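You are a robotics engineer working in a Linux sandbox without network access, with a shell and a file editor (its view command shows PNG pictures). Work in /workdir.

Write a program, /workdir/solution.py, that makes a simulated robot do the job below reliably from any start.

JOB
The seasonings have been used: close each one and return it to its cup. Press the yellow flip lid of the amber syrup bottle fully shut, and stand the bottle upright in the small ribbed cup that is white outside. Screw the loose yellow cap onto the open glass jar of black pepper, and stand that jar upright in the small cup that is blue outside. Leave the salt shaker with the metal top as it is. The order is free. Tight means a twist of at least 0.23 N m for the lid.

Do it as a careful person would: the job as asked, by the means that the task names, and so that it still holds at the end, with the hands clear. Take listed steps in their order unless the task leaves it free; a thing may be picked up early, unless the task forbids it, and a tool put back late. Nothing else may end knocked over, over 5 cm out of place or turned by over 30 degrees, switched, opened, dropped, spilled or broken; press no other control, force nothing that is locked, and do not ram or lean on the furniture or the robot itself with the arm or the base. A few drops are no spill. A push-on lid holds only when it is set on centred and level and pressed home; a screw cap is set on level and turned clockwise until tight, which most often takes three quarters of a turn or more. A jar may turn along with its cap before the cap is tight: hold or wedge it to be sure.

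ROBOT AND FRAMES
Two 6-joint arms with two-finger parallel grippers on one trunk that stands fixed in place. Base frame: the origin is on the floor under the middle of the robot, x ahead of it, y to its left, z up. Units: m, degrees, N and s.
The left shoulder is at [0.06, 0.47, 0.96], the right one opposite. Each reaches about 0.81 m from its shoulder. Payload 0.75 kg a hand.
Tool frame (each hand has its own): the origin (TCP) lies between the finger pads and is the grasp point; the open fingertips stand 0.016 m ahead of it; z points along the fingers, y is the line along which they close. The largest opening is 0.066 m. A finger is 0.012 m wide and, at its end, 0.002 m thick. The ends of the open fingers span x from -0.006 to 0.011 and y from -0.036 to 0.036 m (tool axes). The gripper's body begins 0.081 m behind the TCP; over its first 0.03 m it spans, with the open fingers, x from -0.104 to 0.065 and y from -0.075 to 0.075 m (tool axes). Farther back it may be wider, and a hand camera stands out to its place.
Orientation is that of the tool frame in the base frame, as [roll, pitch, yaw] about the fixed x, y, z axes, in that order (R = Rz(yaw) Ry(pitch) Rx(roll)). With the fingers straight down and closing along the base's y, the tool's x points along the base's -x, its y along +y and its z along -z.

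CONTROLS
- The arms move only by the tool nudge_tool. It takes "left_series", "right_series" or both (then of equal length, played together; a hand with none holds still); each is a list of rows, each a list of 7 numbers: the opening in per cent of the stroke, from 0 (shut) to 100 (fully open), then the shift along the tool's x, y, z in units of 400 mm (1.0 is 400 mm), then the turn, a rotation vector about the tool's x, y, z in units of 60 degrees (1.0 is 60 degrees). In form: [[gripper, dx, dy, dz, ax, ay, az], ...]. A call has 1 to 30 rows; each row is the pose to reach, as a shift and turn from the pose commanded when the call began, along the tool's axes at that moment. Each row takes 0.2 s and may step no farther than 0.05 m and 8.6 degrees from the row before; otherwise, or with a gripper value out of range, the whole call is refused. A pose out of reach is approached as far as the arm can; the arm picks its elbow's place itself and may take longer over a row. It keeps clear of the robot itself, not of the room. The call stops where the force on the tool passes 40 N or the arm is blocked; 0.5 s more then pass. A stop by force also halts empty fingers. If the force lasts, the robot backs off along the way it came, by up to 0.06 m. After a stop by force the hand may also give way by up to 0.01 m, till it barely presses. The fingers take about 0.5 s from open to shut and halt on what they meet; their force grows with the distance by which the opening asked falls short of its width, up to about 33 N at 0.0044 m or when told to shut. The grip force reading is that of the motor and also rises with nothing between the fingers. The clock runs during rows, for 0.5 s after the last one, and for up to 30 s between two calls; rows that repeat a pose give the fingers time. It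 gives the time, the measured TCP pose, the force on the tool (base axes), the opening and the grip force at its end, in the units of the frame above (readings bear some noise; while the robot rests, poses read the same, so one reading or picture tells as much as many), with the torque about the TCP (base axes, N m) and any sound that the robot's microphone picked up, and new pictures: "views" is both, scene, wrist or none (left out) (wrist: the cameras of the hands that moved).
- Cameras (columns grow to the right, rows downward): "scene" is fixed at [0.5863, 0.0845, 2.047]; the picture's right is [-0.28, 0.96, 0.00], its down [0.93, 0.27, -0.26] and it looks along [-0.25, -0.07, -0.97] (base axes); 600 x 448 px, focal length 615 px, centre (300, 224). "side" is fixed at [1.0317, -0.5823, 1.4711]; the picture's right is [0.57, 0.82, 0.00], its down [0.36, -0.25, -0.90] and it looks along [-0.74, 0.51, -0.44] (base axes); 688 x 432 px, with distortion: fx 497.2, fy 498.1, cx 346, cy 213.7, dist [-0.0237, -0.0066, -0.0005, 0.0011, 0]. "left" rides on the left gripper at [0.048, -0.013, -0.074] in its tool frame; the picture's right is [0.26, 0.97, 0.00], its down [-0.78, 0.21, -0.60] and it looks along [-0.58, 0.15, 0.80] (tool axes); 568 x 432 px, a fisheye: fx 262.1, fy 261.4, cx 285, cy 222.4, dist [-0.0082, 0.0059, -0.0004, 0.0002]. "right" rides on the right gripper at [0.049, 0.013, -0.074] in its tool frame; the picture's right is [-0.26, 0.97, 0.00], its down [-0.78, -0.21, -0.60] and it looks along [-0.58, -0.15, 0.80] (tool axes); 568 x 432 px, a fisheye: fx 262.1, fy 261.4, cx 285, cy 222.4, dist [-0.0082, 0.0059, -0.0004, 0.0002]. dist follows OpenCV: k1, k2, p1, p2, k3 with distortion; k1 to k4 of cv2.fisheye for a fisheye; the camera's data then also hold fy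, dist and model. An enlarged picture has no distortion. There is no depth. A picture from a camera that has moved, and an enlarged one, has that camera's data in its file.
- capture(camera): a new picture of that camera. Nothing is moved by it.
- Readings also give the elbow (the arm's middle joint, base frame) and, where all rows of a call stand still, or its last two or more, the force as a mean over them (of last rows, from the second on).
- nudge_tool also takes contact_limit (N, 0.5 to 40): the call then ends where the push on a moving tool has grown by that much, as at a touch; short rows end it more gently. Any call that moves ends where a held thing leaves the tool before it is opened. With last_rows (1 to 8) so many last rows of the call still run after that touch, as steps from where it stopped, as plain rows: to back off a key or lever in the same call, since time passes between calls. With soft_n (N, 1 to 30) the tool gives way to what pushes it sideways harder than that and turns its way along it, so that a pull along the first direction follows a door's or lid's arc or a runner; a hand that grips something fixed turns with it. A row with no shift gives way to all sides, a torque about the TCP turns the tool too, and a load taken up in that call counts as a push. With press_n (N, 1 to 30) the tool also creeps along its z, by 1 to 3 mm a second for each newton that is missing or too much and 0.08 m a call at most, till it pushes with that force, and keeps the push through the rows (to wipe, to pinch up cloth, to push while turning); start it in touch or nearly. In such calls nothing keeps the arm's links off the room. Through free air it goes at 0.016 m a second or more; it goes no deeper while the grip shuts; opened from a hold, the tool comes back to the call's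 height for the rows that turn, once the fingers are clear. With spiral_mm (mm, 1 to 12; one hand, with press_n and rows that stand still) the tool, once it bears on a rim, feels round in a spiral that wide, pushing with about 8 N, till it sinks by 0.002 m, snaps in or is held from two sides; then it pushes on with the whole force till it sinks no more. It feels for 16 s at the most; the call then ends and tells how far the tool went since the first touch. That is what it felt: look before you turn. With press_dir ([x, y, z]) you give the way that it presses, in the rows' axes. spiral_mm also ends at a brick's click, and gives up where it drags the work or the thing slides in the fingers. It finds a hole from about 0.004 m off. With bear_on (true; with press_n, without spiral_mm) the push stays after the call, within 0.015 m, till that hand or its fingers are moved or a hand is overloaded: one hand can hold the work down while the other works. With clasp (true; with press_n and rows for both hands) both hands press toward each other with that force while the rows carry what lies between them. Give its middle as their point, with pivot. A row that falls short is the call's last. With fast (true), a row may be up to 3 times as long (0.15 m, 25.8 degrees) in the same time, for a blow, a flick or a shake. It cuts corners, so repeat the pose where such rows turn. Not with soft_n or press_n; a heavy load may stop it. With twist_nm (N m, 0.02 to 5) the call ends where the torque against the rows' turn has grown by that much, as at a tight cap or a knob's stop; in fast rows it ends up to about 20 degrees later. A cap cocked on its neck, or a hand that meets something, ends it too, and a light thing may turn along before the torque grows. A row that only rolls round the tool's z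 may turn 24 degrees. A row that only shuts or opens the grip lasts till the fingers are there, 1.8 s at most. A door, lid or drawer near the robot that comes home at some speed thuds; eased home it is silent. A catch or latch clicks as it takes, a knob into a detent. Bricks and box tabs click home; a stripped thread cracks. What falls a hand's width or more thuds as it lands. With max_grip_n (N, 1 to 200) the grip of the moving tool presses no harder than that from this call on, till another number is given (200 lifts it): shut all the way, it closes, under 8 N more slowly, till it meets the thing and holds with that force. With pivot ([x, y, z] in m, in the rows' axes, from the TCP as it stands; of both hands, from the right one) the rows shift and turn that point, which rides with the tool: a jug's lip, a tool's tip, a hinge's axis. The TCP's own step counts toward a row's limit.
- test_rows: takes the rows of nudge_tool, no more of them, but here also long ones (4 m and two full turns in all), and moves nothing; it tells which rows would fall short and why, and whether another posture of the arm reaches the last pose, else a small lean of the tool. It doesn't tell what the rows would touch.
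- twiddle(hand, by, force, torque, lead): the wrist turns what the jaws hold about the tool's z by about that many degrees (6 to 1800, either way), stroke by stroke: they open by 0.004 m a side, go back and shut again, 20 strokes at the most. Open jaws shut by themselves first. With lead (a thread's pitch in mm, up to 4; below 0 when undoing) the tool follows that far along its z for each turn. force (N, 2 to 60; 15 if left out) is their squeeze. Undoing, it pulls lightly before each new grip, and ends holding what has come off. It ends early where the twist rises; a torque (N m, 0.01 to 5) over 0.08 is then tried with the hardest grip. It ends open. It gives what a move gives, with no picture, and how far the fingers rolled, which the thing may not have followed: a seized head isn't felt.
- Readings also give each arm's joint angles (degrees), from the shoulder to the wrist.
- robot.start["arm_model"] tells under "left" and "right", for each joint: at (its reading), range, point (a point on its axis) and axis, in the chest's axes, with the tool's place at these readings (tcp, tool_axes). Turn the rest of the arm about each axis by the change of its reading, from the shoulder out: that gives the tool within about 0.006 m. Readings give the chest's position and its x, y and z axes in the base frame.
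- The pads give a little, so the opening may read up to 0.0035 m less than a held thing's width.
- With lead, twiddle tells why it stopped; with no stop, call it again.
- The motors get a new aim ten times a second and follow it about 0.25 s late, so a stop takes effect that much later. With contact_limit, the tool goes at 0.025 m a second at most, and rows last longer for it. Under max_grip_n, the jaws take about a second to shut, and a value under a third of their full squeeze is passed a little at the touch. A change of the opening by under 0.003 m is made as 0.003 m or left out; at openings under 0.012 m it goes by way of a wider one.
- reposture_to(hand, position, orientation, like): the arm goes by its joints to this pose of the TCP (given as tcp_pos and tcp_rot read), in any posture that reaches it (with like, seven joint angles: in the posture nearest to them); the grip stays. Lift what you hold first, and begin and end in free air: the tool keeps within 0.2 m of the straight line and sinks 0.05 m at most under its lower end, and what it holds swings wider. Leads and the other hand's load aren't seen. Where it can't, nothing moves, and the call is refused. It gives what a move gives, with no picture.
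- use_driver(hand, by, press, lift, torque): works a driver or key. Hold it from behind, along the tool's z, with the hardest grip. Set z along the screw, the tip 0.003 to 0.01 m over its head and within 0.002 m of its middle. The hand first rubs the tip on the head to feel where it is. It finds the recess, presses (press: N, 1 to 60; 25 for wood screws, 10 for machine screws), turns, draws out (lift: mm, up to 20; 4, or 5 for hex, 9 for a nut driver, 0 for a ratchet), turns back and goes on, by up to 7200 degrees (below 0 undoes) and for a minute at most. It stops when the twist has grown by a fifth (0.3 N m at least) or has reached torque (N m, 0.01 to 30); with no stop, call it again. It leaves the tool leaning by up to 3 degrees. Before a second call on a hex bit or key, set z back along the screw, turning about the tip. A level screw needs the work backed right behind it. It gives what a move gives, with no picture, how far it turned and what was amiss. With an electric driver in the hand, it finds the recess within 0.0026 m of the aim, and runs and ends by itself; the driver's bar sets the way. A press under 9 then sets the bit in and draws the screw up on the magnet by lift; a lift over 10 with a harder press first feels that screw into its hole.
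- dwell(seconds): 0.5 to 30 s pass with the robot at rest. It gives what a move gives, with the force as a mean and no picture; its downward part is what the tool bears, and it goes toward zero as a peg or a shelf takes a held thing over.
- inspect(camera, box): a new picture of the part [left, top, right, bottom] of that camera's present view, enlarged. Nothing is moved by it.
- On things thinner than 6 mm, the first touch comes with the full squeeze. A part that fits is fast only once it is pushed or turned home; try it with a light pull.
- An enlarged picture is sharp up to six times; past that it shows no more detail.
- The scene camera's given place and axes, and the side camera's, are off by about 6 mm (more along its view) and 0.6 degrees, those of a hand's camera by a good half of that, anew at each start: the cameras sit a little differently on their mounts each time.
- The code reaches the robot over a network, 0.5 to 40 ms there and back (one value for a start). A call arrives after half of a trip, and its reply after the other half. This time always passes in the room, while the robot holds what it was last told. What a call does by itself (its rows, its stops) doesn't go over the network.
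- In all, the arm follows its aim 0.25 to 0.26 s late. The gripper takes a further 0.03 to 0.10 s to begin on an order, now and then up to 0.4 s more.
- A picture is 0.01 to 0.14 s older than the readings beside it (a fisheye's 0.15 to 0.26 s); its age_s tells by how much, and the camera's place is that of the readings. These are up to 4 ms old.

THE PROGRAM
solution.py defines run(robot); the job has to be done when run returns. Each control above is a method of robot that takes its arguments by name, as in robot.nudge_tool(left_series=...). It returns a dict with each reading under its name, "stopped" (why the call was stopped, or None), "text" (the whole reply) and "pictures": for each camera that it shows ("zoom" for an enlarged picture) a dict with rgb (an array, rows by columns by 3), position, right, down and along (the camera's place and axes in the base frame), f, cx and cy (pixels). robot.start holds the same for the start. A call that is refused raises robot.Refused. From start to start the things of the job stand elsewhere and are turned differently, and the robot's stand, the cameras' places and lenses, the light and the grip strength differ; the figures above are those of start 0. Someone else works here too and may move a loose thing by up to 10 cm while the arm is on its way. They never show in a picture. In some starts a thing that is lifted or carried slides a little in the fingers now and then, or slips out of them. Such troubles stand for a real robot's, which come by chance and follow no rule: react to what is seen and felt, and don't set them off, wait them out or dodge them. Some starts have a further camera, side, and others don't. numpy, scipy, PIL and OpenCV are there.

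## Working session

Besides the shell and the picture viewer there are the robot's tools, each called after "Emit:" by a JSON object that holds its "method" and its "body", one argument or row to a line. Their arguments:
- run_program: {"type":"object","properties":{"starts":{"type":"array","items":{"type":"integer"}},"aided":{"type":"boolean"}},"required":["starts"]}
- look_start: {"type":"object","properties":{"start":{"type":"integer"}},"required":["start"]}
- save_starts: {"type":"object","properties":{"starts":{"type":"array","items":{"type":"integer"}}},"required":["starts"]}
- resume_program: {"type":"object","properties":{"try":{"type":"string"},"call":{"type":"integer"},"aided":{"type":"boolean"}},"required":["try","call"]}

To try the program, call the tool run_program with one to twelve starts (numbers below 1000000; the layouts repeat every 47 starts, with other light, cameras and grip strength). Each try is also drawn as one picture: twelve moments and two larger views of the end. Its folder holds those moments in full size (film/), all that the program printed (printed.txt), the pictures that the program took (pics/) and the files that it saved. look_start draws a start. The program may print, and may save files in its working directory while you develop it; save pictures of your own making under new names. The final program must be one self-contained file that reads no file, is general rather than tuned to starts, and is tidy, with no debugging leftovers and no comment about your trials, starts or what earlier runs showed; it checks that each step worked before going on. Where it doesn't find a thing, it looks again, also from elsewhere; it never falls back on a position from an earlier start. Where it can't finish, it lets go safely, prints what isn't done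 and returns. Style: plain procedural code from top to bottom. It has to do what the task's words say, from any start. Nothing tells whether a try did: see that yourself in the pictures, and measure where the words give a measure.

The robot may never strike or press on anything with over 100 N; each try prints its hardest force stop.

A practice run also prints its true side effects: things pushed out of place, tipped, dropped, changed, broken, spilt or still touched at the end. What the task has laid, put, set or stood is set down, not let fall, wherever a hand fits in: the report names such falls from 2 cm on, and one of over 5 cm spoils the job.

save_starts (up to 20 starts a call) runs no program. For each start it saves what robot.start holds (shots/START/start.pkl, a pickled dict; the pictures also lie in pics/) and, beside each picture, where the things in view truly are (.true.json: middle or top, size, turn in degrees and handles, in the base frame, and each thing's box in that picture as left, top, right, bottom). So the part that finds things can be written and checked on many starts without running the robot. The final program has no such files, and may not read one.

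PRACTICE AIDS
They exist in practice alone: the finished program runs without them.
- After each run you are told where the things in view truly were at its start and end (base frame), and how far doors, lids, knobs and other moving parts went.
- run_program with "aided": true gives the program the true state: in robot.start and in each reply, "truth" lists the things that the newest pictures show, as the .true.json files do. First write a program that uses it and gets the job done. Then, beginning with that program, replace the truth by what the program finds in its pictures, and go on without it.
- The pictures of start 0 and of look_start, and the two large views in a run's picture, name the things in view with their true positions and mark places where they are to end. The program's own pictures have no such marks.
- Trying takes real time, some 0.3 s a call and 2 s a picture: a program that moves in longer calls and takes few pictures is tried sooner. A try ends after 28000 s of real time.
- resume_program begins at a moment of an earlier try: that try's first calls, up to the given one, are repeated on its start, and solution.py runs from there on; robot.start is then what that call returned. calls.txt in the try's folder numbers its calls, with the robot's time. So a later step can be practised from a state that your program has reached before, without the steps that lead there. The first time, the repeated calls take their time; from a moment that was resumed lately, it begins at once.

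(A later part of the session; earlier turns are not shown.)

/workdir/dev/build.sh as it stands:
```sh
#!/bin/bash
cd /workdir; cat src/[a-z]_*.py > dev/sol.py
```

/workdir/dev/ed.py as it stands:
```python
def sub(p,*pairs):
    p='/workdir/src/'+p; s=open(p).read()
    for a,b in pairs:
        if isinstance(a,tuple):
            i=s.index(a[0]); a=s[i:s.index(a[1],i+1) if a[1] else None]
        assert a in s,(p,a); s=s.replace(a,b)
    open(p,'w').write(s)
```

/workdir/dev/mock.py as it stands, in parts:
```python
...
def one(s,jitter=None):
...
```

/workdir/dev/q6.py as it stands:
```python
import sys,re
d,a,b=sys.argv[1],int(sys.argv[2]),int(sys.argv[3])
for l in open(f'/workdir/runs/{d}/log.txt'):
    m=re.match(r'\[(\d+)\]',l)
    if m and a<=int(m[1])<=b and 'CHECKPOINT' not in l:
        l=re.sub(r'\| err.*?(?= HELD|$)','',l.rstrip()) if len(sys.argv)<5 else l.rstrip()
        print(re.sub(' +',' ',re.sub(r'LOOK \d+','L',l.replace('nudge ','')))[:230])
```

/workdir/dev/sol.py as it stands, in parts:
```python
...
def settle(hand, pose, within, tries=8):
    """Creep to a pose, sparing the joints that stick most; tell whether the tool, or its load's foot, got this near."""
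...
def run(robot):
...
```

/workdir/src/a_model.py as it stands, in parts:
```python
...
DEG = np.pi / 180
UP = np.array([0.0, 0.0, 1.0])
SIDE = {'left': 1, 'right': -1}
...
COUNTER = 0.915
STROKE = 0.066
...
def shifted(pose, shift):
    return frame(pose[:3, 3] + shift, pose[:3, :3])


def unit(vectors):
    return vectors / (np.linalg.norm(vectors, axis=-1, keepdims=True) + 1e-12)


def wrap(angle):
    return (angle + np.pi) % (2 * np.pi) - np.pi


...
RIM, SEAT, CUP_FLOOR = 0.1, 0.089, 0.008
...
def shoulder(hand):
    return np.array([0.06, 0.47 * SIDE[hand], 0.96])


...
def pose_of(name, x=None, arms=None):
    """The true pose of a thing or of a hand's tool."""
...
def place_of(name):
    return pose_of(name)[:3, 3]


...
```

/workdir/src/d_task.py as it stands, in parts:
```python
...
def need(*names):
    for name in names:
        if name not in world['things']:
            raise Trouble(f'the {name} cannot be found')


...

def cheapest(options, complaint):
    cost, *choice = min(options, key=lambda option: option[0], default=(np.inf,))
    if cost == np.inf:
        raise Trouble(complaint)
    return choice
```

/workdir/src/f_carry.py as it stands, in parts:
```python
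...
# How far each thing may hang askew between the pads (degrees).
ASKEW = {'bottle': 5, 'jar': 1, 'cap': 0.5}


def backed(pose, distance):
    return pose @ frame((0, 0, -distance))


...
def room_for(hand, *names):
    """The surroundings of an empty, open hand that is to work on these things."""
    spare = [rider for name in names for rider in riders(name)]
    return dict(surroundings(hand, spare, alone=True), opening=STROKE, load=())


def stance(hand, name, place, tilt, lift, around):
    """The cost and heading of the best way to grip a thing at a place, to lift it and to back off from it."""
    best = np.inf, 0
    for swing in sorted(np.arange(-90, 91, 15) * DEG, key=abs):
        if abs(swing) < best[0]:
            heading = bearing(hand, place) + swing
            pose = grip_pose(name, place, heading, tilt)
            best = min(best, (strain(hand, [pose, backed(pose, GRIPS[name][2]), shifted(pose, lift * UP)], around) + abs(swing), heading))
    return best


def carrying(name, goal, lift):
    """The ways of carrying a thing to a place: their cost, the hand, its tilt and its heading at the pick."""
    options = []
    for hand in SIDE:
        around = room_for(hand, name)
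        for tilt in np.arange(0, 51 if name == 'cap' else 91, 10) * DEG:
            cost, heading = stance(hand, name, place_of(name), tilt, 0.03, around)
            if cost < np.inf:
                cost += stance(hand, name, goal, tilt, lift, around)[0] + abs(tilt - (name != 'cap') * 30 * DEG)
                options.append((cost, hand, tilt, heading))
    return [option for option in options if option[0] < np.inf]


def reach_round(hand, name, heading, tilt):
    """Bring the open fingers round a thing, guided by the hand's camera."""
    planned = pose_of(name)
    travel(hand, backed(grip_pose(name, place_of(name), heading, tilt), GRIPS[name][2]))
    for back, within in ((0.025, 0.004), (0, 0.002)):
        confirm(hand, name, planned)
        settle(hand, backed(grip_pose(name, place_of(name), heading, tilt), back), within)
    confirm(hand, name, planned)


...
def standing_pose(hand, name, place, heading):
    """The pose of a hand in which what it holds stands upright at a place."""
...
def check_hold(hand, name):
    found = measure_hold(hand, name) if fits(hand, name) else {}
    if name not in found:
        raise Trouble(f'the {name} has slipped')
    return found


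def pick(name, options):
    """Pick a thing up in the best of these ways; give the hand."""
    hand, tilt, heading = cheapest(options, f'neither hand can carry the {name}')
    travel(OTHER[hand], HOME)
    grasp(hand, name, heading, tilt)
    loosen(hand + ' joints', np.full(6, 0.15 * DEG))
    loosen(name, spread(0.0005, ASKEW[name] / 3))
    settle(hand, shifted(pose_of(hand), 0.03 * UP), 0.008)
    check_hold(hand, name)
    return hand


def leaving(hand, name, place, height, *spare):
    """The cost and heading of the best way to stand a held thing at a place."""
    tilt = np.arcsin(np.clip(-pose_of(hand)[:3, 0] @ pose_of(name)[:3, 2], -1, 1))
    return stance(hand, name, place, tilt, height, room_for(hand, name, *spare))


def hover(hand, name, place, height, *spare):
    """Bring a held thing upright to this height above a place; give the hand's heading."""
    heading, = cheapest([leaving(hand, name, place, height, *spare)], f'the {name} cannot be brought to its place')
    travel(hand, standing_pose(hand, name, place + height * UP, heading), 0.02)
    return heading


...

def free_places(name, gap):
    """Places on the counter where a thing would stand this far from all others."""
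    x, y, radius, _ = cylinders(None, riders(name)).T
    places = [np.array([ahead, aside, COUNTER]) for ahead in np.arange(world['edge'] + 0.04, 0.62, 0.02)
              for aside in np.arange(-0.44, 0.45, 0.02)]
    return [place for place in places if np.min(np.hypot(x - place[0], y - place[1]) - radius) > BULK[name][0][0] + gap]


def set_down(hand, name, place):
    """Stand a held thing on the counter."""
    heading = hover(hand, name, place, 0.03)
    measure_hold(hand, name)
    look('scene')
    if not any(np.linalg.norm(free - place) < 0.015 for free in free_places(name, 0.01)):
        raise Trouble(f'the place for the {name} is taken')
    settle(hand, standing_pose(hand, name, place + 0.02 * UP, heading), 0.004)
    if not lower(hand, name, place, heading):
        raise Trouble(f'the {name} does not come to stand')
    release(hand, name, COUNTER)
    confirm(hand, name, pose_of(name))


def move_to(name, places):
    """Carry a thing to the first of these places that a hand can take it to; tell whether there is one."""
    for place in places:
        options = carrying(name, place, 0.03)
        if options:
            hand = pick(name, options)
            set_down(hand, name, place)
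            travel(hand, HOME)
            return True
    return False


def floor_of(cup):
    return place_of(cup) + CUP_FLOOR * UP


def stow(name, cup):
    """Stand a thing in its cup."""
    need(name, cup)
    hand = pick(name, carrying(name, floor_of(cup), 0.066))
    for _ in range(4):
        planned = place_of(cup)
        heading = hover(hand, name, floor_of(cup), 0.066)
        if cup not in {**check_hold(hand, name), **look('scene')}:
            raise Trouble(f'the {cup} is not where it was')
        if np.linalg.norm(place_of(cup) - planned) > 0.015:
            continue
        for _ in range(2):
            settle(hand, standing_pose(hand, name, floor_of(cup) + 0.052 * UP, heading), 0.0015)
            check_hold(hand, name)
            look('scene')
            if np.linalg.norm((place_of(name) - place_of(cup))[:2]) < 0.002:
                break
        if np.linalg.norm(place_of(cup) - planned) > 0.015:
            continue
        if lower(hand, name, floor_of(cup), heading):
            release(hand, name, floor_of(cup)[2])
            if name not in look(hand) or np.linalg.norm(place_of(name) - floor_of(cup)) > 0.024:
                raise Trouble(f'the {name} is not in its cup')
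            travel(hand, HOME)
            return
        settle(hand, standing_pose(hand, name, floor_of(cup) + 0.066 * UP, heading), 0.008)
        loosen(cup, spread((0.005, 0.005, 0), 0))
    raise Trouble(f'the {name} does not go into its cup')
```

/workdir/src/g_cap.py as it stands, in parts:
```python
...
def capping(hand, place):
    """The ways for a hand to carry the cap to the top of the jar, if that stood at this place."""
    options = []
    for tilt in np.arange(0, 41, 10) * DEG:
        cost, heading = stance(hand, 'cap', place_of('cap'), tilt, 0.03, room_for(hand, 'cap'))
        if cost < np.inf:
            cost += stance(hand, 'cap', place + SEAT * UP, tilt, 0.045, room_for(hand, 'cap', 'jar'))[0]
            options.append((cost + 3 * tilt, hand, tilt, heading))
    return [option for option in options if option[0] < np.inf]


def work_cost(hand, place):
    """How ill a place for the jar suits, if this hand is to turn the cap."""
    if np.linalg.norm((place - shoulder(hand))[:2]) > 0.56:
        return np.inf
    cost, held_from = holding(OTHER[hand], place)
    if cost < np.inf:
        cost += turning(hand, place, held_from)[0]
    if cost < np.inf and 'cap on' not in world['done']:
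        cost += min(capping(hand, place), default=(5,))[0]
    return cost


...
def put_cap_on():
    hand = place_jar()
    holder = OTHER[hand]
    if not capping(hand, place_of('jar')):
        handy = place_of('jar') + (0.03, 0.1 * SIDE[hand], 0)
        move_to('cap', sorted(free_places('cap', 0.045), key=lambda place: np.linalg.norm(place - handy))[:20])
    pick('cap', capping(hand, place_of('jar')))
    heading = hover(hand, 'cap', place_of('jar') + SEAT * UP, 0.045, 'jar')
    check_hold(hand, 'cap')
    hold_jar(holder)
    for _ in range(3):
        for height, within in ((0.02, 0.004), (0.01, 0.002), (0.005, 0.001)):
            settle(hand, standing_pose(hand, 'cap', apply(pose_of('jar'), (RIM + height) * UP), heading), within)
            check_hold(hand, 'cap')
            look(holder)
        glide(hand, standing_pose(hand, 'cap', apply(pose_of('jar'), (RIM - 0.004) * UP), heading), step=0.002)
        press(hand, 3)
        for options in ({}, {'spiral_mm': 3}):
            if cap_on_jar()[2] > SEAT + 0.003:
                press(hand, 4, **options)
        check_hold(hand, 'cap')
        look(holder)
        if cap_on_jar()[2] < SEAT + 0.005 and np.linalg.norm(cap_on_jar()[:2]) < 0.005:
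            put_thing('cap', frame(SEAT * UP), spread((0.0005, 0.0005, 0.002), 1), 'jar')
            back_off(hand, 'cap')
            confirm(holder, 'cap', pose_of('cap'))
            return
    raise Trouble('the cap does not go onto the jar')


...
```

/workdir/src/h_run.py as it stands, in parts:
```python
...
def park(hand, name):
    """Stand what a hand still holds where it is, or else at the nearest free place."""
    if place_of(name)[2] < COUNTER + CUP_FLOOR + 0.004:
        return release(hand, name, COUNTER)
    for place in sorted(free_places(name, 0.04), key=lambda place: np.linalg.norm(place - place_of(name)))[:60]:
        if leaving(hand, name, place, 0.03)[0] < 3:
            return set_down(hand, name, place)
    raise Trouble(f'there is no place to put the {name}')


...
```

```bash
cd /workdir && python - <<'E'
import sys; sys.path.insert(0,'dev')
from ed import sub
sub('a_model.py',
('''def wrap(angle):''','''def apart(one, other):
    """The level distance between two places."""
    return np.hypot(one[0] - other[0], one[1] - other[1])


def wrap(angle):'''))
sub('d_task.py',
('''def cheapest(options''','''def least_cost(options):
    return min((option[0] for option in options), default=np.inf)


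def cheapest(options'''))
sub('f_carry.py',
("""'cap': 0.5}
""","""'cap': 0.5}
# How high things are carried above the counter, and how high above its floor they come over a cup.
LOW, OVER = 0.02, 0.066
# A place that both hands reach well.
MIDDLE = np.array([0.42, 0, COUNTER])
"""),
("opening=STROKE, load=())","opening=STROKE, load=(), elbow=(85 if 'bottle' in names else 65) * DEG)"),
(("def carrying(","def reach_round"),'''def carrying(name, start, goal, height):
    """The ways of carrying a thing from place to place: their cost, the hand, its tilt and its heading at the pick."""
    options = []
    for hand in SIDE:
        around = room_for(hand, name)
        for tilt in np.arange(0, 51 if name == 'cap' else 91, 10) * DEG:
            cost, heading = stance(hand, name, start, tilt, LOW, around)
            if cost < np.inf:
                cost += stance(hand, name, goal, tilt, height, around)[0] + abs(tilt - (name != 'cap') * 30 * DEG)
                options.append((cost, hand, tilt, heading))
    return options


'''),
("def stance(hand, name, place, tilt, lift, around)","def stance(hand, name, place, tilt, height, around)"),
("shifted(pose, lift * UP)]","shifted(pose, height * UP)]"),
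('''def pick(name, options):''','''def lift(hand, name, level):
    settle(hand, shifted(pose_of(hand), (level - place_of(name)[2]) * UP), 0.003)


def pick(name, options):'''),
("    settle(hand, shifted(pose_of(hand), 0.03 * UP), 0.008)\n","    lift(hand, name, place_of(name)[2] + LOW)\n"),
("    heading = hover(hand, name, place, 0.03)\n","    heading = hover(hand, name, place, LOW)\n"),
("    settle(hand, standing_pose(hand, name, place + 0.02 * UP, heading), 0.004)\n","    settle(hand, standing_pose(hand, name, place + 0.015 * UP, heading), 0.004)\n"),
('''def free_places(name, gap):
    """Places on the counter where a thing would stand this far from all others."""
''','''def free_places(name, gap, near=MIDDLE):
    """Places on the counter where a thing would stand this far from all others, the nearest to a point first."""
'''),
('''    return [place for place in places if np.min(''','''    places.sort(key=lambda place: apart(place, near))
    return [place for place in places if np.min('''),
('''        options = carrying(name, place, 0.03)
        if options:
''','''        options = carrying(name, place_of(name), place, LOW)
        if least_cost(options) < np.inf:
'''),
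('''def floor_of(cup):''','''def approach(hand, name, goal):
    """Carry a held thing low over the counter, where it cannot fall far, and raise it only next to its goal."""
    here = place_of(name)
    places = free_places(name, 0.02, goal + 0.03 * unit((here - goal) * (1, 1, 0)))
    for place in places[:12]:
        if apart(place, goal) < apart(here, goal) - 0.03 and leaving(hand, name, place, goal[2] - COUNTER)[0] < 3:
            hover(hand, name, place, LOW)
            check_hold(hand, name)
            break
    lift(hand, name, goal[2])


def floor_of(cup):'''),
('''    """Stand a thing in its cup."""
    need(name, cup)
    hand = pick(name, carrying(name, floor_of(cup), 0.066))
''','''    """Stand a thing in its cup, by way of the middle of the counter if neither hand reaches both well."""
    need(name, cup)
    direct = least_cost(carrying(name, place_of(name), floor_of(cup), OVER))
    move_to(name, (place for place in free_places(name, 0.04)[:12 * (direct > 3)]
                   if least_cost(carrying(name, place_of(name), place, LOW))
                   + least_cost(carrying(name, place, floor_of(cup), OVER)) + 1.5 < direct))
    hand = pick(name, carrying(name, place_of(name), floor_of(cup), OVER))
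    approach(hand, name, floor_of(cup) + OVER * UP)
'''),
("floor_of(cup), 0.066)","floor_of(cup), OVER)"),
("floor_of(cup) + 0.066 * UP","floor_of(cup) + OVER * UP"),
("np.linalg.norm((place_of(name) - place_of(cup))[:2])","apart(place_of(name), place_of(cup))"),
)
sub('g_cap.py',
("place_of('cap'), tilt, 0.03,","place_of('cap'), tilt, LOW,"),
("    return [option for option in options if option[0] < np.inf]\n","    return options\n"),
("np.linalg.norm((place - shoulder(hand))[:2])","apart(place, shoulder(hand))"),
("        cost += min(capping(hand, place), default=(5,))[0]","        cost += min(least_cost(capping(hand, place)), 5)"),
("    if not capping(hand, place_of('jar')):","    if least_cost(capping(hand, place_of('jar'))) == np.inf:"),
("sorted(free_places('cap', 0.045), key=lambda place: np.linalg.norm(place - handy))[:20]","free_places('cap', 0.045, handy)[:20]"),
("    heading = hover(hand, 'cap', place_of('jar') + SEAT * UP","    approach(hand, 'cap', place_of('jar') + (SEAT + 0.045) * UP)\n    heading = hover(hand, 'cap', place_of('jar') + SEAT * UP"),
)
sub('h_run.py',
("sorted(free_places(name, 0.04), key=lambda place: np.linalg.norm(place - place_of(name)))[:60]","free_places(name, 0.04, place_of(name))[:60]"),
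("place, 0.03)[0]","place, LOW)[0]"))
E
bash dev/build.sh; (timeout 550 python dev/mock.py $(seq 0 23) > /tmp/m1.txt 2>&1 &  timeout 550 python dev/mock.py $(seq 24 46) > /tmp/m2.txt 2>&1; wait); cat /tmp/m1.txt /tmp/m2.txt | cut -c1-190
```

```text
0 1.4 [bottle r50] 0.9 0.0 0.1 [jar l30] 0.0 0.0 2.4 [cap l0] 0.3 2.1 0.0 hold r@0.38,0.16 1.8 0.3 [jar l30] 1.3 1.1 1.3 4s
1 1.2 [bottle r40] 0.2 0.0 0.0 [jar l30] 0.0 0.0 4.2 [cap l10] 2.2 ** cap on: the left arm does not reach 5s
2 2.5 [bottle r50] 0.4 0.0 0.0 [jar l30] 0.0 0.0 2.6 [cap l0] 0.5 0.2 hold r@0.38,0.14 1.7 0.4 [jar l30] 1.3 1.3 3s
3 1.8 [bottle r90] 1.2 0.0 0.0 [jar l30] 0.0 0.0 3.1 [cap l20] 1.1 2.0 0.0 hold r@0.35,0.14 1.6 0.4 [jar l30] 1.3 1.2 1.3 5s
4 1.2 [bottle r50] 0.4 0.0 [jar l50] 0.3 0.0 7.9 [cap r40] 5.3 ** cap on: the right arm does not reach 1s
5 1.3 [bottle r50] 0.3 0.0 [jar l30] 0.0 0.0 2.5 [cap l10] 0.5 2.4 0.0 hold r@0.35,0.14 1.6 0.4 [jar l30] 1.3 0.7 1.3 4s
6 1.4 [bottle r90] 2.3 0.0 0.1 [jar l30] 0.0 0.0 2.2 [cap l0] 0.0 1.7 0.0 hold r@0.38,0.16 1.8 0.3 [jar l30] 1.3 0.6 1.3 3s
7 1.5 [bottle r90] 1.1 0.0 0.0 [jar l30] 0.0 0.0 3.5 [cap l10] 1.5 0.0 hold r@0.33,0.12 1.6 0.4 [jar l30] 1.3 0.8 1.3 3s
8 3.8 [bottle r90] 1.1 0.0 0.0 [jar l30] 0.0 0.0 2.8 [cap l0] 0.8 0.0 hold r@0.35,0.14 1.6 0.4 [jar l30] 1.3 0.8 1.3 4s
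9 1.6 [bottle r60] 1.1 0.3 2.4 [cap l0] 0.0 3.0 0.0 hold r@0.34,0.20 2.0 0.4 [jar l30] 1.3 0.5 1.3 3s
10 2.6 [bottle l90] 1.5 0.0 0.4 [jar l30] 0.0 0.0 2.4 [cap l0] 0.5 2.3 0.0 hold r@0.35,0.14 1.6 0.4 [jar l30] 1.3 0.8 1.3 5s
11 1.4 [bottle r90] 1.1 0.0 0.0 [jar l30] 0.0 0.0 3.9 [cap l20] 1.8 1.5 0.0 hold r@0.38,0.14 1.7 0.4 [jar l30] 1.3 1.2 1.3 4s
12 2.5 [bottle r90] 1.3 0.0 0.0 [jar l40] 0.4 0.2 8.6 [cap l10] 3.0 0.4 hold r@0.42,0.12 1.7 3.9 [jar l30] 1.3 1.3 2s
13 1.4 [bottle r50] 1.1 0.0 0.0 [jar l30] 0.0 0.0 3.8 [cap l10] 1.7 ** cap on: the left arm does not reach 2s
14 1.4 [bottle r50] 0.3 0.0 0.0 [jar l30] 0.0 0.0 4.2 [cap l10] 2.2 0.0 hold r@0.33,0.12 1.6 0.4 [jar l30] 1.3 1.1 1.3 4s
15 1.6 [bottle r40] 0.2 0.0 [jar r30] 1.6 1.3 7.8 [cap r40] 5.4 ** cap on: the right arm does not reach 2s
16 1.5 [bottle r90] 1.2 0.0 0.1 [jar l50] 1.4 0.7 5.4 [cap l20] 2.6 0.0 hold r@0.42,0.18 2.5 0.3 [jar l30] 1.3 0.9 1.3 2s
17 2.2 [bottle r40] 0.2 0.0 [jar r50] 0.9 0.0 3.7 [cap l20] 1.7 0.0 hold r@0.35,0.14 1.6 0.4 [jar l30] 1.4 1.3 4s
18 1.2 [bottle r30] 0.0 0.0 0.0 [jar l30] 0.0 0.0 2.5 [cap l0] 0.5 0.0 hold r@0.35,0.14 1.6 0.4 [jar l30] 1.3 1.3 1.3 4s
19 1.2 [bottle r90] 1.2 0.0 0.1 2.6 [cap l0] 0.4 0.0 hold r@0.35,0.17 1.8 0.4 [jar l30] 1.3 0.8 1.3 4s
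20 2.1 [bottle r50] 0.3 0.0 [jar l30] 0.0 0.0 3.6 [cap l0] 1.6 ** cap on: the left arm does not reach 4s
21 1.5 [bottle r50] 0.3 0.0 0.0 [jar l30] 0.0 0.0 2.4 [cap l0] 0.4 0.0 hold r@0.35,0.14 1.6 0.4 [jar l30] 1.3 1.3 1.3 4s
22 1.5 [bottle r90] 2.0 0.0 0.1 [jar l40] 0.2 0.0 2.6 [cap l10] 0.5 2.3 0.0 hold r@0.38,0.14 1.7 0.4 [jar l30] 1.3 1.2 1.3 3s
23 1.5 [bottle r90] 1.1 0.0 0.1 5.3 [cap l10] 3.1 0.0 hold r@0.38,0.13 1.6 0.6 [jar l30] 1.3 1.2 1.3 5s
24 1.5 [bottle r90] 1.1 0.0 0.0 [jar l40] 0.2 0.0 3.5 [cap l20] 1.4 1.5 0.0 hold r@0.38,0.14 1.7 0.4 [jar l30] 1.3 1.3 1.3 4s
25 1.8 [bottle r50] 0.3 0.0 0.0 [jar l40] 0.2 0.0 6.0 [cap l20] 4.0 1.8 0.0 hold r@0.38,0.14 1.7 0.4 [jar l30] 1.3 1.1 1.3 5s
26 1.5 [bottle r90] 1.1 0.0 0.1 [jar l30] 0.0 0.0 3.4 [cap l0] 1.4 2.8 0.0 hold r@0.33,0.12 1.6 0.4 [jar l30] 1.3 1.2 1.3 4s
27 1.9 [bottle r50] 0.3 0.0 0.0 [jar r50] 0.8 0.0 3.7 [cap l0] 1.7 ** cap on: the left arm does not reach 4s
28 2.2 [bottle r50] 0.4 0.0 0.0 3.8 [cap l10] 1.1 0.0 hold r@0.33,0.08 1.6 1.0 [jar l30] 1.3 0.9 1.3 3s
29 2.2 [bottle r50] 0.5 0.0 [jar l30] 0.0 0.0 2.7 [cap l10] 0.5 2.2 0.0 hold r@0.38,0.16 1.8 0.3 [jar l30] 1.3 0.8 1.3 3s
30 3.1 [bottle l90] 1.1 0.0 [bottle r50] 0.8 0.0 0.0 [jar l30] 0.0 0.0 2.5 [cap l0] 0.3 2.1 0.0 hold r@0.38,0.16 1.8 0.3 [jar l30] 1.3 1.0 1.3 4s
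31 4.8 [bottle r90] 1.1 0.1 0.0 [jar l30] 0.0 0.0 2.5 [cap l0] 0.5 2.3 0.0 hold r@0.35,0.14 1.6 0.4 [jar l30] 1.3 0.9 1.3 5s
32 1.3 [bottle r50] 0.3 0.0 0.0 [jar l30] 0.0 0.0 3.5 [cap l10] 1.5 0.0 hold r@0.33,0.12 1.6 0.4 [jar l30] 1.3 1.1 1.3 3s
33 1.3 [bottle r50] 0.3 0.0 0.0 [jar l30] 0.0 0.0 3.5 [cap l0] 1.5 2.3 0.0 hold r@0.35,0.14 1.6 0.4 [jar l30] 1.3 1.3 1.3 5s
34 1.3 [bottle r50] 0.3 0.0 0.0 [jar l40] 0.5 0.0 2.6 [cap l10] 0.6 2.7 0.0 hold r@0.35,0.14 1.6 0.4 [jar l30] 1.3 0.8 1.3 3s
35 2.2 [bottle l90] 2.0 0.0 [bottle r50] 0.8 0.0 0.0 2.9 [cap l0] 0.3 2.8 0.3 hold r@0.41,0.16 2.1 0.5 [jar l30] 1.3 0.6 1.3 3s
36 1.3 [bottle r50] 0.3 0.0 [jar l30] 0.0 0.0 2.7 [cap l0] 0.5 2.1 0.0 hold r@0.38,0.16 1.8 0.3 [jar l30] 1.3 0.9 1.3 4s
37 1.5 [bottle r50] 0.4 0.3 0.0 [jar l30] 0.0 0.0 2.3 [cap l0] 0.3 2.3 0.0 hold r@0.35,0.14 1.6 0.4 [jar l30] 1.3 0.8 1.3 4s
38 1.3 [bottle r50] 0.3 0.0 0.0 3.1 [cap l10] 0.5 2.1 0.0 hold r@0.40,0.14 1.7 0.8 [jar l30] 1.3 1.0 1.3 5s
39 1.3 [bottle r90] 1.2 0.0 0.1 [jar l30] 0.1 0.0 3.9 [cap l10] 0.9 2.2 0.0 hold r@0.42,0.18 2.5 0.6 [jar l30] 1.3 0.1 1.3 2s
40 5.5 [bottle r90] 1.2 0.0 0.0 [jar l30] 0.0 0.0 2.4 [cap l0] 0.3 2.1 0.0 hold r@0.38,0.16 1.8 0.3 [jar l30] 1.3 0.6 1.3 4s
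41 3.6 [bottle l60] 1.5 0.2 [bottle r50] 0.7 0.0 0.0 [jar l30] 0.0 0.0 2.0 [cap l0] 0.0 2.3 0.0 hold r@0.35,0.14 1.6 0.4 [jar l30] 1.3 0.5 1.3 5s
42 2.0 [bottle r50] 0.5 0.0 0.0 [jar l40] 1.1 0.4 2.9 [cap l10] 0.9 0.0 hold r@0.38,0.14 1.7 0.4 [jar l30] 1.6 1.3 2s
43 2.9 [bottle r90] 1.2 0.0 0.1 [jar l30] 0.1 0.0 2.0 [cap l0] 0.0 2.3 0.0 hold r@0.35,0.14 1.6 0.4 [jar l30] 1.3 0.1 1.3 5s
44 2.2 [bottle r90] 2.1 0.0 0.0 [jar l30] 0.1 0.0 3.7 [cap l20] 1.6 1.5 0.0 hold r@0.38,0.14 1.7 0.4 [jar l40] 1.3 1.5 1.2 4s
45 3.0 [bottle r60] 1.0 0.5 0.3 [jar l30] 0.0 0.0 2.0 [cap l0] 0.0 2.3 0.0 hold r@0.35,0.14 1.6 0.4 [jar l30] 1.3 0.3 1.3 4s
46 2.0 [bottle r90] 1.2 0.0 0.0 2.5 [cap l0] 0.5 0.0 hold r@0.35,0.13 1.6 0.4 [jar l30] 1.3 1.1 1.3 4s
```

```bash
cd /workdir && python - <<'E'
import sys; sys.path.insert(0,'dev')
from ed import sub
sub('f_carry.py',
(("    here = place_of(name)\n","def floor_of"),'''    for place in free_places(name, 0.02, goal + 0.03 * unit((place_of(name) - goal) * (1, 1, 0)))[:30]:
        if leaving(hand, name, place, goal[2] - COUNTER)[0] < 3:
            hover(hand, name, place, LOW)
            check_hold(hand, name)
            return lift(hand, name, goal[2])


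'''))
E
bash dev/build.sh; (timeout 550 python dev/mock.py $(seq 0 23) > /tmp/m1.txt 2>&1 &  timeout 550 python dev/mock.py $(seq 24 46) > /tmp/m2.txt 2>&1; wait); cat /tmp/m1.txt /tmp/m2.txt | grep -F -e '**' -e Error | cut -c1-190; cat > dev/exp.py <<'E'
import harness,sol
def f(robot): sol.run(robot)
E
```

```text
(no output)
```

Emit:
{"method": "run_program", "body": {
  "starts": [15,41,4,6,12,23,30,40],
  "aided": true
}}

```text
start 15: the program ran to its end; ended at 344 s after 191 calls; force stops 0; side effects: none; picture: runs/029_start15/film.png
truly, at the start (base frame, m): cane syrup bottle flip lid middle [0.517, -0.245, 1.102], turned to 80.0 degrees (shut 0.0, open 150.0); cane syrup bottle middle [0.507, -0.229, 0.998], turned -150.0 degrees; fat dish top [0.381, -0.247, 0.923], turned -102.0 degrees; spice jar middle [0.5, -0.119, 0.965], turned 19.0 degrees; ramekin top [0.434, 0.164, 0.923], turned -99.0 degrees; salt shaker middle [0.5, -0.534, 0.959], turned -90.0 degrees; drippings dish middle [0.381, -0.247, 0.938], turned -102.0 degrees; ramekin middle [0.434, 0.164, 0.938], turned -99.0 degrees
truly, at the end (base frame, m): cane syrup bottle flip lid middle [0.381, -0.245, 1.094], turned to -0.0 degrees (shut 0.0, open 150.0); cane syrup bottle middle [0.382, -0.245, 1.006], turned -142.0 degrees; fat dish top [0.381, -0.247, 0.923], turned -102.0 degrees; spice jar middle [0.436, 0.163, 0.973], turned 84.0 degrees; ramekin top [0.434, 0.164, 0.923], turned -99.0 degrees; salt shaker middle [0.5, -0.534, 0.959], turned -90.0 degrees; drippings dish middle [0.381, -0.247, 0.938], turned -102.0 degrees; lid middle [0.436, 0.163, 1.018], turned -17.0 degrees; ramekin middle [0.434, 0.164, 0.938], turned -99.0 degrees
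truly, parts that move: cane syrup bottle flip lid turns from 0 (shut) to 150 (open) degrees: 80 at the start, -0 to 80 on the way, -0 at the end

start 41: the program ran to its end; ended at 372 s after 213 calls; force stops 0; side effects: none; picture: runs/029_start41/film.png
truly, at the start (base frame, m): cane syrup bottle flip lid middle [0.572, 0.076, 1.102], turned to 80.0 degrees (shut 0.0, open 150.0); cane syrup bottle middle [0.554, 0.071, 0.998], turned -73.0 degrees; fat dish top [0.338, -0.216, 0.923], turned -1.0 degrees; spice jar middle [0.469, 0.125, 0.965], turned -123.0 degrees; ramekin top [0.36, 0.336, 0.923], turned 72.0 degrees; ramekin middle [0.36, 0.336, 0.938], turned 72.0 degrees; salt shaker middle [0.45, -0.296, 0.959], turned -90.0 degrees; lid middle [0.45, 0.294, 0.924], turned -90.0 degrees; drippings dish middle [0.338, -0.216, 0.938], turned -1.0 degrees
truly, at the end (base frame, m): cane syrup bottle flip lid middle [0.338, -0.215, 1.094], turned to -0.0 degrees (shut 0.0, open 150.0); cane syrup bottle middle [0.339, -0.215, 1.006], turned -101.0 degrees; fat dish top [0.338, -0.216, 0.923], turned -1.0 degrees; spice jar middle [0.36, 0.336, 0.973], turned -102.0 degrees; ramekin top [0.36, 0.336, 0.923], turned 72.0 degrees; lid middle [0.36, 0.336, 1.018], turned -2.0 degrees; ramekin middle [0.36, 0.336, 0.938], turned 72.0 degrees; salt shaker middle [0.45, -0.296, 0.959], turned -90.0 degrees; drippings dish middle [0.338, -0.216, 0.938], turned -1.0 degrees
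truly, parts that move: cane syrup bottle flip lid turns from 0 (shut) to 150 (open) degrees: 80 at the start, -0 to 80 on the way, -0 at the end

start 4: the program ran to its end; ended at 554 s after 327 calls; force stops 0; side effects: none; picture: runs/029_start4/film.png
truly, at the start (base frame, m): cane syrup bottle flip lid middle [0.388, -0.162, 1.102], turned to 80.0 degrees (shut 0.0, open 150.0); cane syrup bottle middle [0.384, -0.143, 0.998], turned -169.0 degrees; fat dish top [0.5, -0.186, 0.923], turned -140.0 degrees; spice jar middle [0.466, -0.052, 0.965], turned -159.0 degrees; ramekin top [0.442, 0.173, 0.923], turned -35.0 degrees; salt shaker middle [0.5, -0.522, 0.959], turned -90.0 degrees; ramekin middle [0.442, 0.173, 0.938], turned -35.0 degrees; drippings dish middle [0.5, -0.186, 0.938], turned -140.0 degrees
truly, at the end (base frame, m): cane syrup bottle flip lid middle [0.502, -0.186, 1.094], turned to -0.0 degrees (shut 0.0, open 150.0); cane syrup bottle middle [0.502, -0.186, 1.006], turned 178.0 degrees; fat dish top [0.5, -0.186, 0.923], turned -140.0 degrees; spice jar middle [0.445, 0.171, 0.973], turned -101.0 degrees; ramekin top [0.442, 0.173, 0.923], turned -35.0 degrees; salt shaker middle [0.5, -0.522, 0.959], turned -90.0 degrees; lid middle [0.445, 0.171, 1.018], turned 11.0 degrees; ramekin middle [0.442, 0.173, 0.938], turned -35.0 degrees; drippings dish middle [0.5, -0.186, 0.938], turned -140.0 degrees
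truly, parts that move: cane syrup bottle flip lid turns from 0 (shut) to 150 (open) degrees: 80 at the start, -0 to 80 on the way, -0 at the end
Starting afresh: the white cup is not where it was
Starting afresh: the white cup is not where it was
Starting afresh: the white cup is not where it was

start 6: the program ran to its end; ended at 621 s after 358 calls; force stops 0; side effects: none; picture: runs/029_start6/film.png
truly, at the start (base frame, m): cane syrup bottle flip lid middle [0.521, 0.083, 1.102], turned to 80.0 degrees (shut 0.0, open 150.0); cane syrup bottle middle [0.524, 0.064, 0.998], turned 10.0 degrees; fat dish top [0.539, -0.187, 0.923], turned 23.0 degrees; spice jar middle [0.44, 0.156, 0.965], turned -131.0 degrees; ramekin top [0.381, 0.287, 0.923], turned -86.0 degrees; ramekin middle [0.381, 0.287, 0.938], turned -86.0 degrees; salt shaker middle [0.5, -0.358, 0.959], turned -90.0 degrees; lid middle [0.5, 0.232, 0.924], turned -90.0 degrees; drippings dish middle [0.539, -0.187, 0.938], turned 23.0 degrees
truly, at the end (base frame, m): cane syrup bottle flip lid middle [0.428, -0.249, 1.086], turned to -0.0 degrees (shut 0.0, open 150.0); cane syrup bottle middle [0.428, -0.249, 0.998], turned -1.0 degrees; fat dish top [0.539, -0.187, 0.923], turned 23.0 degrees; spice jar middle [0.382, 0.286, 0.973], turned -121.0 degrees; ramekin top [0.381, 0.287, 0.923], turned -86.0 degrees; lid middle [0.382, 0.286, 1.018], turned 11.0 degrees; ramekin middle [0.381, 0.287, 0.938], turned -86.0 degrees; salt shaker middle [0.5, -0.358, 0.959], turned -90.0 degrees; drippings dish middle [0.539, -0.187, 0.938], turned 23.0 degrees
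truly, parts that move: cane syrup bottle flip lid turns from 0 (shut) to 150 (open) degrees: 80 at the start, -0 to 80 on the way, -0 at the end
Starting afresh: the white cup is not where it was
Starting afresh: the white cup is not where it was
Starting afresh: the white cup is not where it was
Starting afresh: the white cup is not where it was
Not done: the bottle is not in the white cup

start 12: the program ran to its end; ended at 357 s after 203 calls; force stops 0; side effects: none; picture: runs/029_start12/film.png
truly, at the start (base frame, m): cane syrup bottle flip lid middle [0.524, 0.021, 1.102], turned to 80.0 degrees (shut 0.0, open 150.0); cane syrup bottle middle [0.515, 0.038, 0.998], turned -153.0 degrees; fat dish top [0.499, -0.253, 0.923], turned -83.0 degrees; spice jar middle [0.623, 0.179, 0.965], turned 149.0 degrees; ramekin top [0.468, 0.227, 0.923], turned 93.0 degrees; salt shaker middle [0.55, -0.339, 0.959], turned -90.0 degrees; drippings dish middle [0.499, -0.253, 0.938], turned -83.0 degrees; ramekin middle [0.468, 0.227, 0.938], turned 93.0 degrees; lid middle [0.55, 0.251, 0.924], turned -90.0 degrees
truly, at the end (base frame, m): cane syrup bottle flip lid middle [0.499, -0.246, 1.094], turned to -0.0 degrees (shut 0.0, open 150.0); cane syrup bottle middle [0.499, -0.246, 1.006], turned -176.0 degrees; fat dish top [0.499, -0.253, 0.923], turned -83.0 degrees; spice jar middle [0.47, 0.227, 0.973], turned 144.0 degrees; ramekin top [0.468, 0.227, 0.923], turned 93.0 degrees; lid middle [0.47, 0.227, 1.018], turned -40.0 degrees; salt shaker middle [0.55, -0.339, 0.959], turned -90.0 degrees; drippings dish middle [0.499, -0.253, 0.938], turned -83.0 degrees; ramekin middle [0.468, 0.227, 0.938], turned 93.0 degrees
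truly, parts that move: cane syrup bottle flip lid turns from 0 (shut) to 150 (open) degrees: 80 at the start, -0 to 80 on the way, -0 at the end

start 23: the program ran to its end; ended at 315 s after 179 calls; force stops 0; side effects: none; picture: runs/029_start23/film.png
truly, at the start (base frame, m): cane syrup bottle flip lid middle [0.534, -0.064, 1.102], turned to 80.0 degrees (shut 0.0, open 150.0); cane syrup bottle middle [0.551, -0.073, 0.998], turned 63.0 degrees; fat dish top [0.437, -0.287, 0.923], turned -40.0 degrees; spice jar middle [0.379, 0.13, 0.965], turned -35.0 degrees; ramekin top [0.553, 0.247, 0.923], turned 41.0 degrees; salt shaker middle [0.45, -0.436, 0.959], turned -90.0 degrees; drippings dish middle [0.437, -0.287, 0.938], turned -40.0 degrees; ramekin middle [0.553, 0.247, 0.938], turned 41.0 degrees; lid middle [0.45, 0.154, 0.924], turned -90.0 degrees
truly, at the end (base frame, m): cane syrup bottle flip lid middle [0.44, -0.285, 1.094], turned to -0.0 degrees (shut 0.0, open 150.0); cane syrup bottle middle [0.44, -0.285, 1.006], turned 50.0 degrees; fat dish top [0.438, -0.286, 0.923], turned -40.0 degrees; spice jar middle [0.555, 0.246, 0.973], turned -9.0 degrees; ramekin top [0.553, 0.247, 0.923], turned 41.0 degrees; salt shaker middle [0.45, -0.436, 0.959], turned -90.0 degrees; drippings dish middle [0.438, -0.286, 0.938], turned -40.0 degrees; lid middle [0.555, 0.246, 1.018], turned 134.0 degrees; ramekin middle [0.553, 0.247, 0.938], turned 41.0 degrees
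truly, parts that move: cane syrup bottle flip lid turns from 0 (shut) to 150 (open) degrees: 80 at the start, -0 to 80 on the way, -0 at the end

start 30: the program ran to its end; ended at 385 s after 222 calls; force stops 0; side effects: none; picture: runs/029_start30/film.png
truly, at the start (base frame, m): cane syrup bottle flip lid middle [0.606, 0.097, 1.102], turned to 80.0 degrees (shut 0.0, open 150.0); cane syrup bottle middle [0.59, 0.086, 0.998], turned -55.0 degrees; fat dish top [0.384, -0.166, 0.923], turned -79.0 degrees; spice jar middle [0.407, 0.28, 0.965], turned -28.0 degrees; ramekin top [0.46, 0.387, 0.923], turned -90.0 degrees; salt shaker middle [0.5, -0.313, 0.959], turned -90.0 degrees; drippings dish middle [0.384, -0.166, 0.938], turned -79.0 degrees; lid middle [0.5, 0.277, 0.924], turned -90.0 degrees; ramekin middle [0.46, 0.387, 0.938], turned -90.0 degrees
truly, at the end (base frame, m): cane syrup bottle flip lid middle [0.381, -0.167, 1.094], turned to -0.0 degrees (shut 0.0, open 150.0); cane syrup bottle middle [0.382, -0.167, 1.006], turned -81.0 degrees; fat dish top [0.384, -0.166, 0.923], turned -79.0 degrees; spice jar middle [0.461, 0.386, 0.973], turned -10.0 degrees; ramekin top [0.46, 0.387, 0.923], turned -90.0 degrees; lid middle [0.461, 0.386, 1.018], turned 38.0 degrees; ramekin middle [0.46, 0.387, 0.938], turned -90.0 degrees; salt shaker middle [0.5, -0.313, 0.959], turned -90.0 degrees; drippings dish middle [0.384, -0.166, 0.938], turned -79.0 degrees
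truly, parts that move: cane syrup bottle flip lid turns from 0 (shut) to 150 (open) degrees: 80 at the start, -0 to 80 on the way, -0 at the end

start 40: the program ran to its end; ended at 360 s after 201 calls; force stops 0; side effects: none; picture: runs/029_start40/film.png
truly, at the start (base frame, m): cane syrup bottle flip lid middle [0.601, -0.049, 1.102], turned to 80.0 degrees (shut 0.0, open 150.0); cane syrup bottle middle [0.582, -0.046, 0.998], turned -98.0 degrees; fat dish top [0.378, -0.117, 0.923], turned -166.0 degrees; spice jar middle [0.417, 0.092, 0.965], turned -83.0 degrees; ramekin top [0.46, 0.355, 0.923], turned -90.0 degrees; ramekin middle [0.46, 0.355, 0.938], turned -90.0 degrees; salt shaker middle [0.5, -0.345, 0.959], turned -90.0 degrees; lid middle [0.5, 0.245, 0.924], turned -90.0 degrees; drippings dish middle [0.378, -0.117, 0.938], turned -166.0 degrees
truly, at the end (base frame, m): cane syrup bottle flip lid middle [0.377, -0.115, 1.094], turned to -0.0 degrees (shut 0.0, open 150.0); cane syrup bottle middle [0.378, -0.115, 1.006], turned -88.0 degrees; fat dish top [0.378, -0.117, 0.923], turned -166.0 degrees; spice jar middle [0.461, 0.355, 0.973], turned -53.0 degrees; ramekin top [0.46, 0.355, 0.923], turned -90.0 degrees; lid middle [0.461, 0.355, 1.018], turned 35.0 degrees; ramekin middle [0.46, 0.355, 0.938], turned -90.0 degrees; salt shaker middle [0.5, -0.345, 0.959], turned -90.0 degrees; drippings dish middle [0.378, -0.117, 0.938], turned -166.0 degrees
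truly, parts that move: cane syrup bottle flip lid turns from 0 (shut) to 150 (open) degrees: 80 at the start, -0 to 80 on the way, -0 at the end
```

```bash
cd /workdir; python dev/q6.py 029_start6 42 56 x; python dev/q6.py 029_start4 41 54; for s in 15 41 4 6 12 23 30 40; do echo $s $(grep -h -E "heard|twist_nm.*torque|stopped" runs/029_start$s/log.txt | sed -E 's/.*(heard: [a-z ]*).*/\1/; s/.*Mz ([-0-9.]+) j6 (-?[0-9]+).*torque.*/snug(\1)/' | cut -c1-60 | tr '\n' ' ') $(grep -E "nudge [lr] 3  " runs/029_start$s/log.txt | awk '$0~/w3[78]/' | sed -E 's/.*Mz ([-0-9.]+) .*/\1/' | tail -12 | tr '\n' ' '); done
```

```text
[42] r 3 (520.1 62.0 1069.8) F (14 16 -2) Mz 0.03 j6 0 w66.0
[43] r 3 (518.8 63.1 1073.9) F (2 3 -7) Mz -0.06 j6 0 w66.0
[44] L right right .93/1.0 bottle .74/.6 lid .42/.5 | err bo(-1.5 3.9) ca(-2.9 3.6) bl(-4.1 2.4) wh(0.5 3.5) ja(-3.1 3.3) sh(1.8 4.6)
[45] r 7 (518.3 63.4 1073.9) F (-0 3 0) Mz -0.02 j6 1 w35.5
[46] r 5 (520.0 64.8 1079.9) F (1 2 -14) Mz -0.01 j6 2 w35.5
[47] r 4 (519.7 61.8 1093.8) F (4 2 -11) Mz 0.02 j6 0 w35.5
[48] L right right .79/.5 bottle .72/.5 lid .74/.5 | err ca(-2.9 3.7) bl(-4.1 2.5) wh(0.6 3.5) ja(-3.0 3.4) sh(1.8 4.6) HELD bottle(1 1 -0) tilt 1/0
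[48] >> hover right bottle 1
[49] r 12 (534.8 -84.5 1098.9) F (16 11 -7) Mz 0.06 j6 0 w35.5
[50] L right right .65/.4 bottle .74/.4 lid .74/.5 | err ca(-2.9 3.7) bl(-4.1 2.5) wh(0.6 3.5) ja(-3.0 3.4) sh(1.8 4.6) HELD bottle(3 0 -1) tilt 1/0
[51] r 9 (532.0 -88.4 1153.5) F (2 2 -13) Mz -0.01 j6 0 w35.5
[52] r 3 (533.2 -87.5 1161.3) F (-9 -8 -9) Mz -0.01 j6 0 w35.5
[53] r 4 (533.7 -85.6 1156.0) F (1 -1 3) Mz 0.02 j6 0 w35.5
[54] r 3 (531.2 -87.3 1146.8) F (6 6 1) Mz -0.02 j6 0 w35.5
[54] >> hover right bottle 4
[55] r 6 (536.3 -184.7 1142.9) F (14 10 -4) Mz -0.03 j6 0 w35.5
[56] L right right .74/.4 bottle .75/.4 lid .80/.5 | err ca(-2.9 3.7) bl(-4.1 2.5) wh(0.6 3.5) ja(-3.0 3.4) sh(1.9 4.6) HELD bottle(4 -0 -1) tilt 0/1
[41] r 3 (387.3 -139.5 1101.9) F (-5 -4 -12) Mz -0.04 j6 -3 w36.8
[42] L right right .82/.5 bottle .81/.5 lid .75/.7 blue .84/1.0 cap .95/.9 white .59/1.0 HELD bottle(0 -2 -1) tilt 1/1
[42] >> hover right bottle 1
[43] r 3 (400.3 -161.0 1102.2) F (12 11 2) Mz -0.01 j6 -1 w36.8
[44] L right right .77/.5 bottle .78/.5 lid .84/.7 blue .83/1.0 cap .94/1.0 jar .51/.5 white .50/.7 HELD bottle(0 -0 -1) tilt 0/1
[45] r 9 (400.0 -162.1 1155.0) F (1 1 -13) Mz 0.0 j6 -1 w36.8
[45] >> hover right bottle 4
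[46] r 8 (500.4 -184.7 1157.1) F (-14 -8 -14) Mz -0.04 j6 -2 w36.8
[47] L right right .77/.5 bottle .85/.5 lid .84/.8 blue .85/.5 cap .44/.3 HELD bottle(0 -1 -1) tilt 1/1
[48] L scene blue .90/1.0 cap .96/1.0 jar .46/1.0 shaker .44/.4 HELD bottle(0 -1 -1) tilt 1/1
[48] PRINT Starting afresh: the white cup is not where it was
[48] >> free_hands
[49] l 3 (340.2 483.6 1176.5) F (2 0 4) Mz -0.07 j6 0 w66.0
[49] >> park right bottle
[49] >> set_down right bottle
[49] >> hover right bottle 1
[50] r 15 (378.0 -202.9 1101.5) F (10 11 2) Mz -0.03 j6 0 w36.8
[51] L right right .70/.5 bottle .80/.5 lid .83/.7 blue .85/1.0 cap .96/.8 jar .56/.8 white .48/.4 HELD bottle(-0 -0 -1) tilt 0/1
[52] L scene blue .90/1.0 cap .96/1.0 jar .45/1.0 white .75/1.0 shaker .39/.4 HELD bottle(1 -0 -1) tilt 0/1
[52] >> lower right bottle 40
[53] r 5 (377.6 -202.9 1086.5) F (-0 2 3) Mz 0.0 j6 -2 w36.8
[54] r 6 press_n=3 (379.5 -202.7 1080.4) F (1 2 9) Mz 0.03 j6 -2 w36.8
15 heard: click snug(-0.28) 0.0 -0.01 -0.03 0.0 0.09 0.5
41 heard: click snug(-0.35) -0.03 0.05 0.07 0.35 0.42 0.39 0.47
4 heard: click [256] nudge l 6 press_n=4 spiral_mm=3 (387.6 104.0 1022.9) F snug(-0.35) -0.04 0.04 -0.04 -0.03 -0.03 -0.04 0.02 0.03 0.34 0.36 0.4 0.51
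6 heard: click snug(-0.36) 0.01 -0.01 -0.04 0.43
12 heard: click [129] nudge l 6 press_n=4 spiral_mm=3 (429.2 117.5 1022.7) F snug(-0.32) -0.05 -0.01 -0.07 0.06 -0.03 0.01 -0.01 0.01 0.38 0.43
23 heard: click [104] nudge l 6 press_n=4 spiral_mm=3 (377.5 136.0 1020.1) F snug(-0.34) 0.1 -0.03 -0.03 0.03 0.33 0.32 0.4 0.46
30 heard: click snug(-0.36) 0.03 0.01 -0.02 0.03 0.04 0.05 0.08 0.02 0.0 -0.02 0.36 0.45
40 heard: click snug(-0.37) -0.02 -0.03 -0.05 0.0 -0.03 0.0 -0.05 0.34 0.46
```

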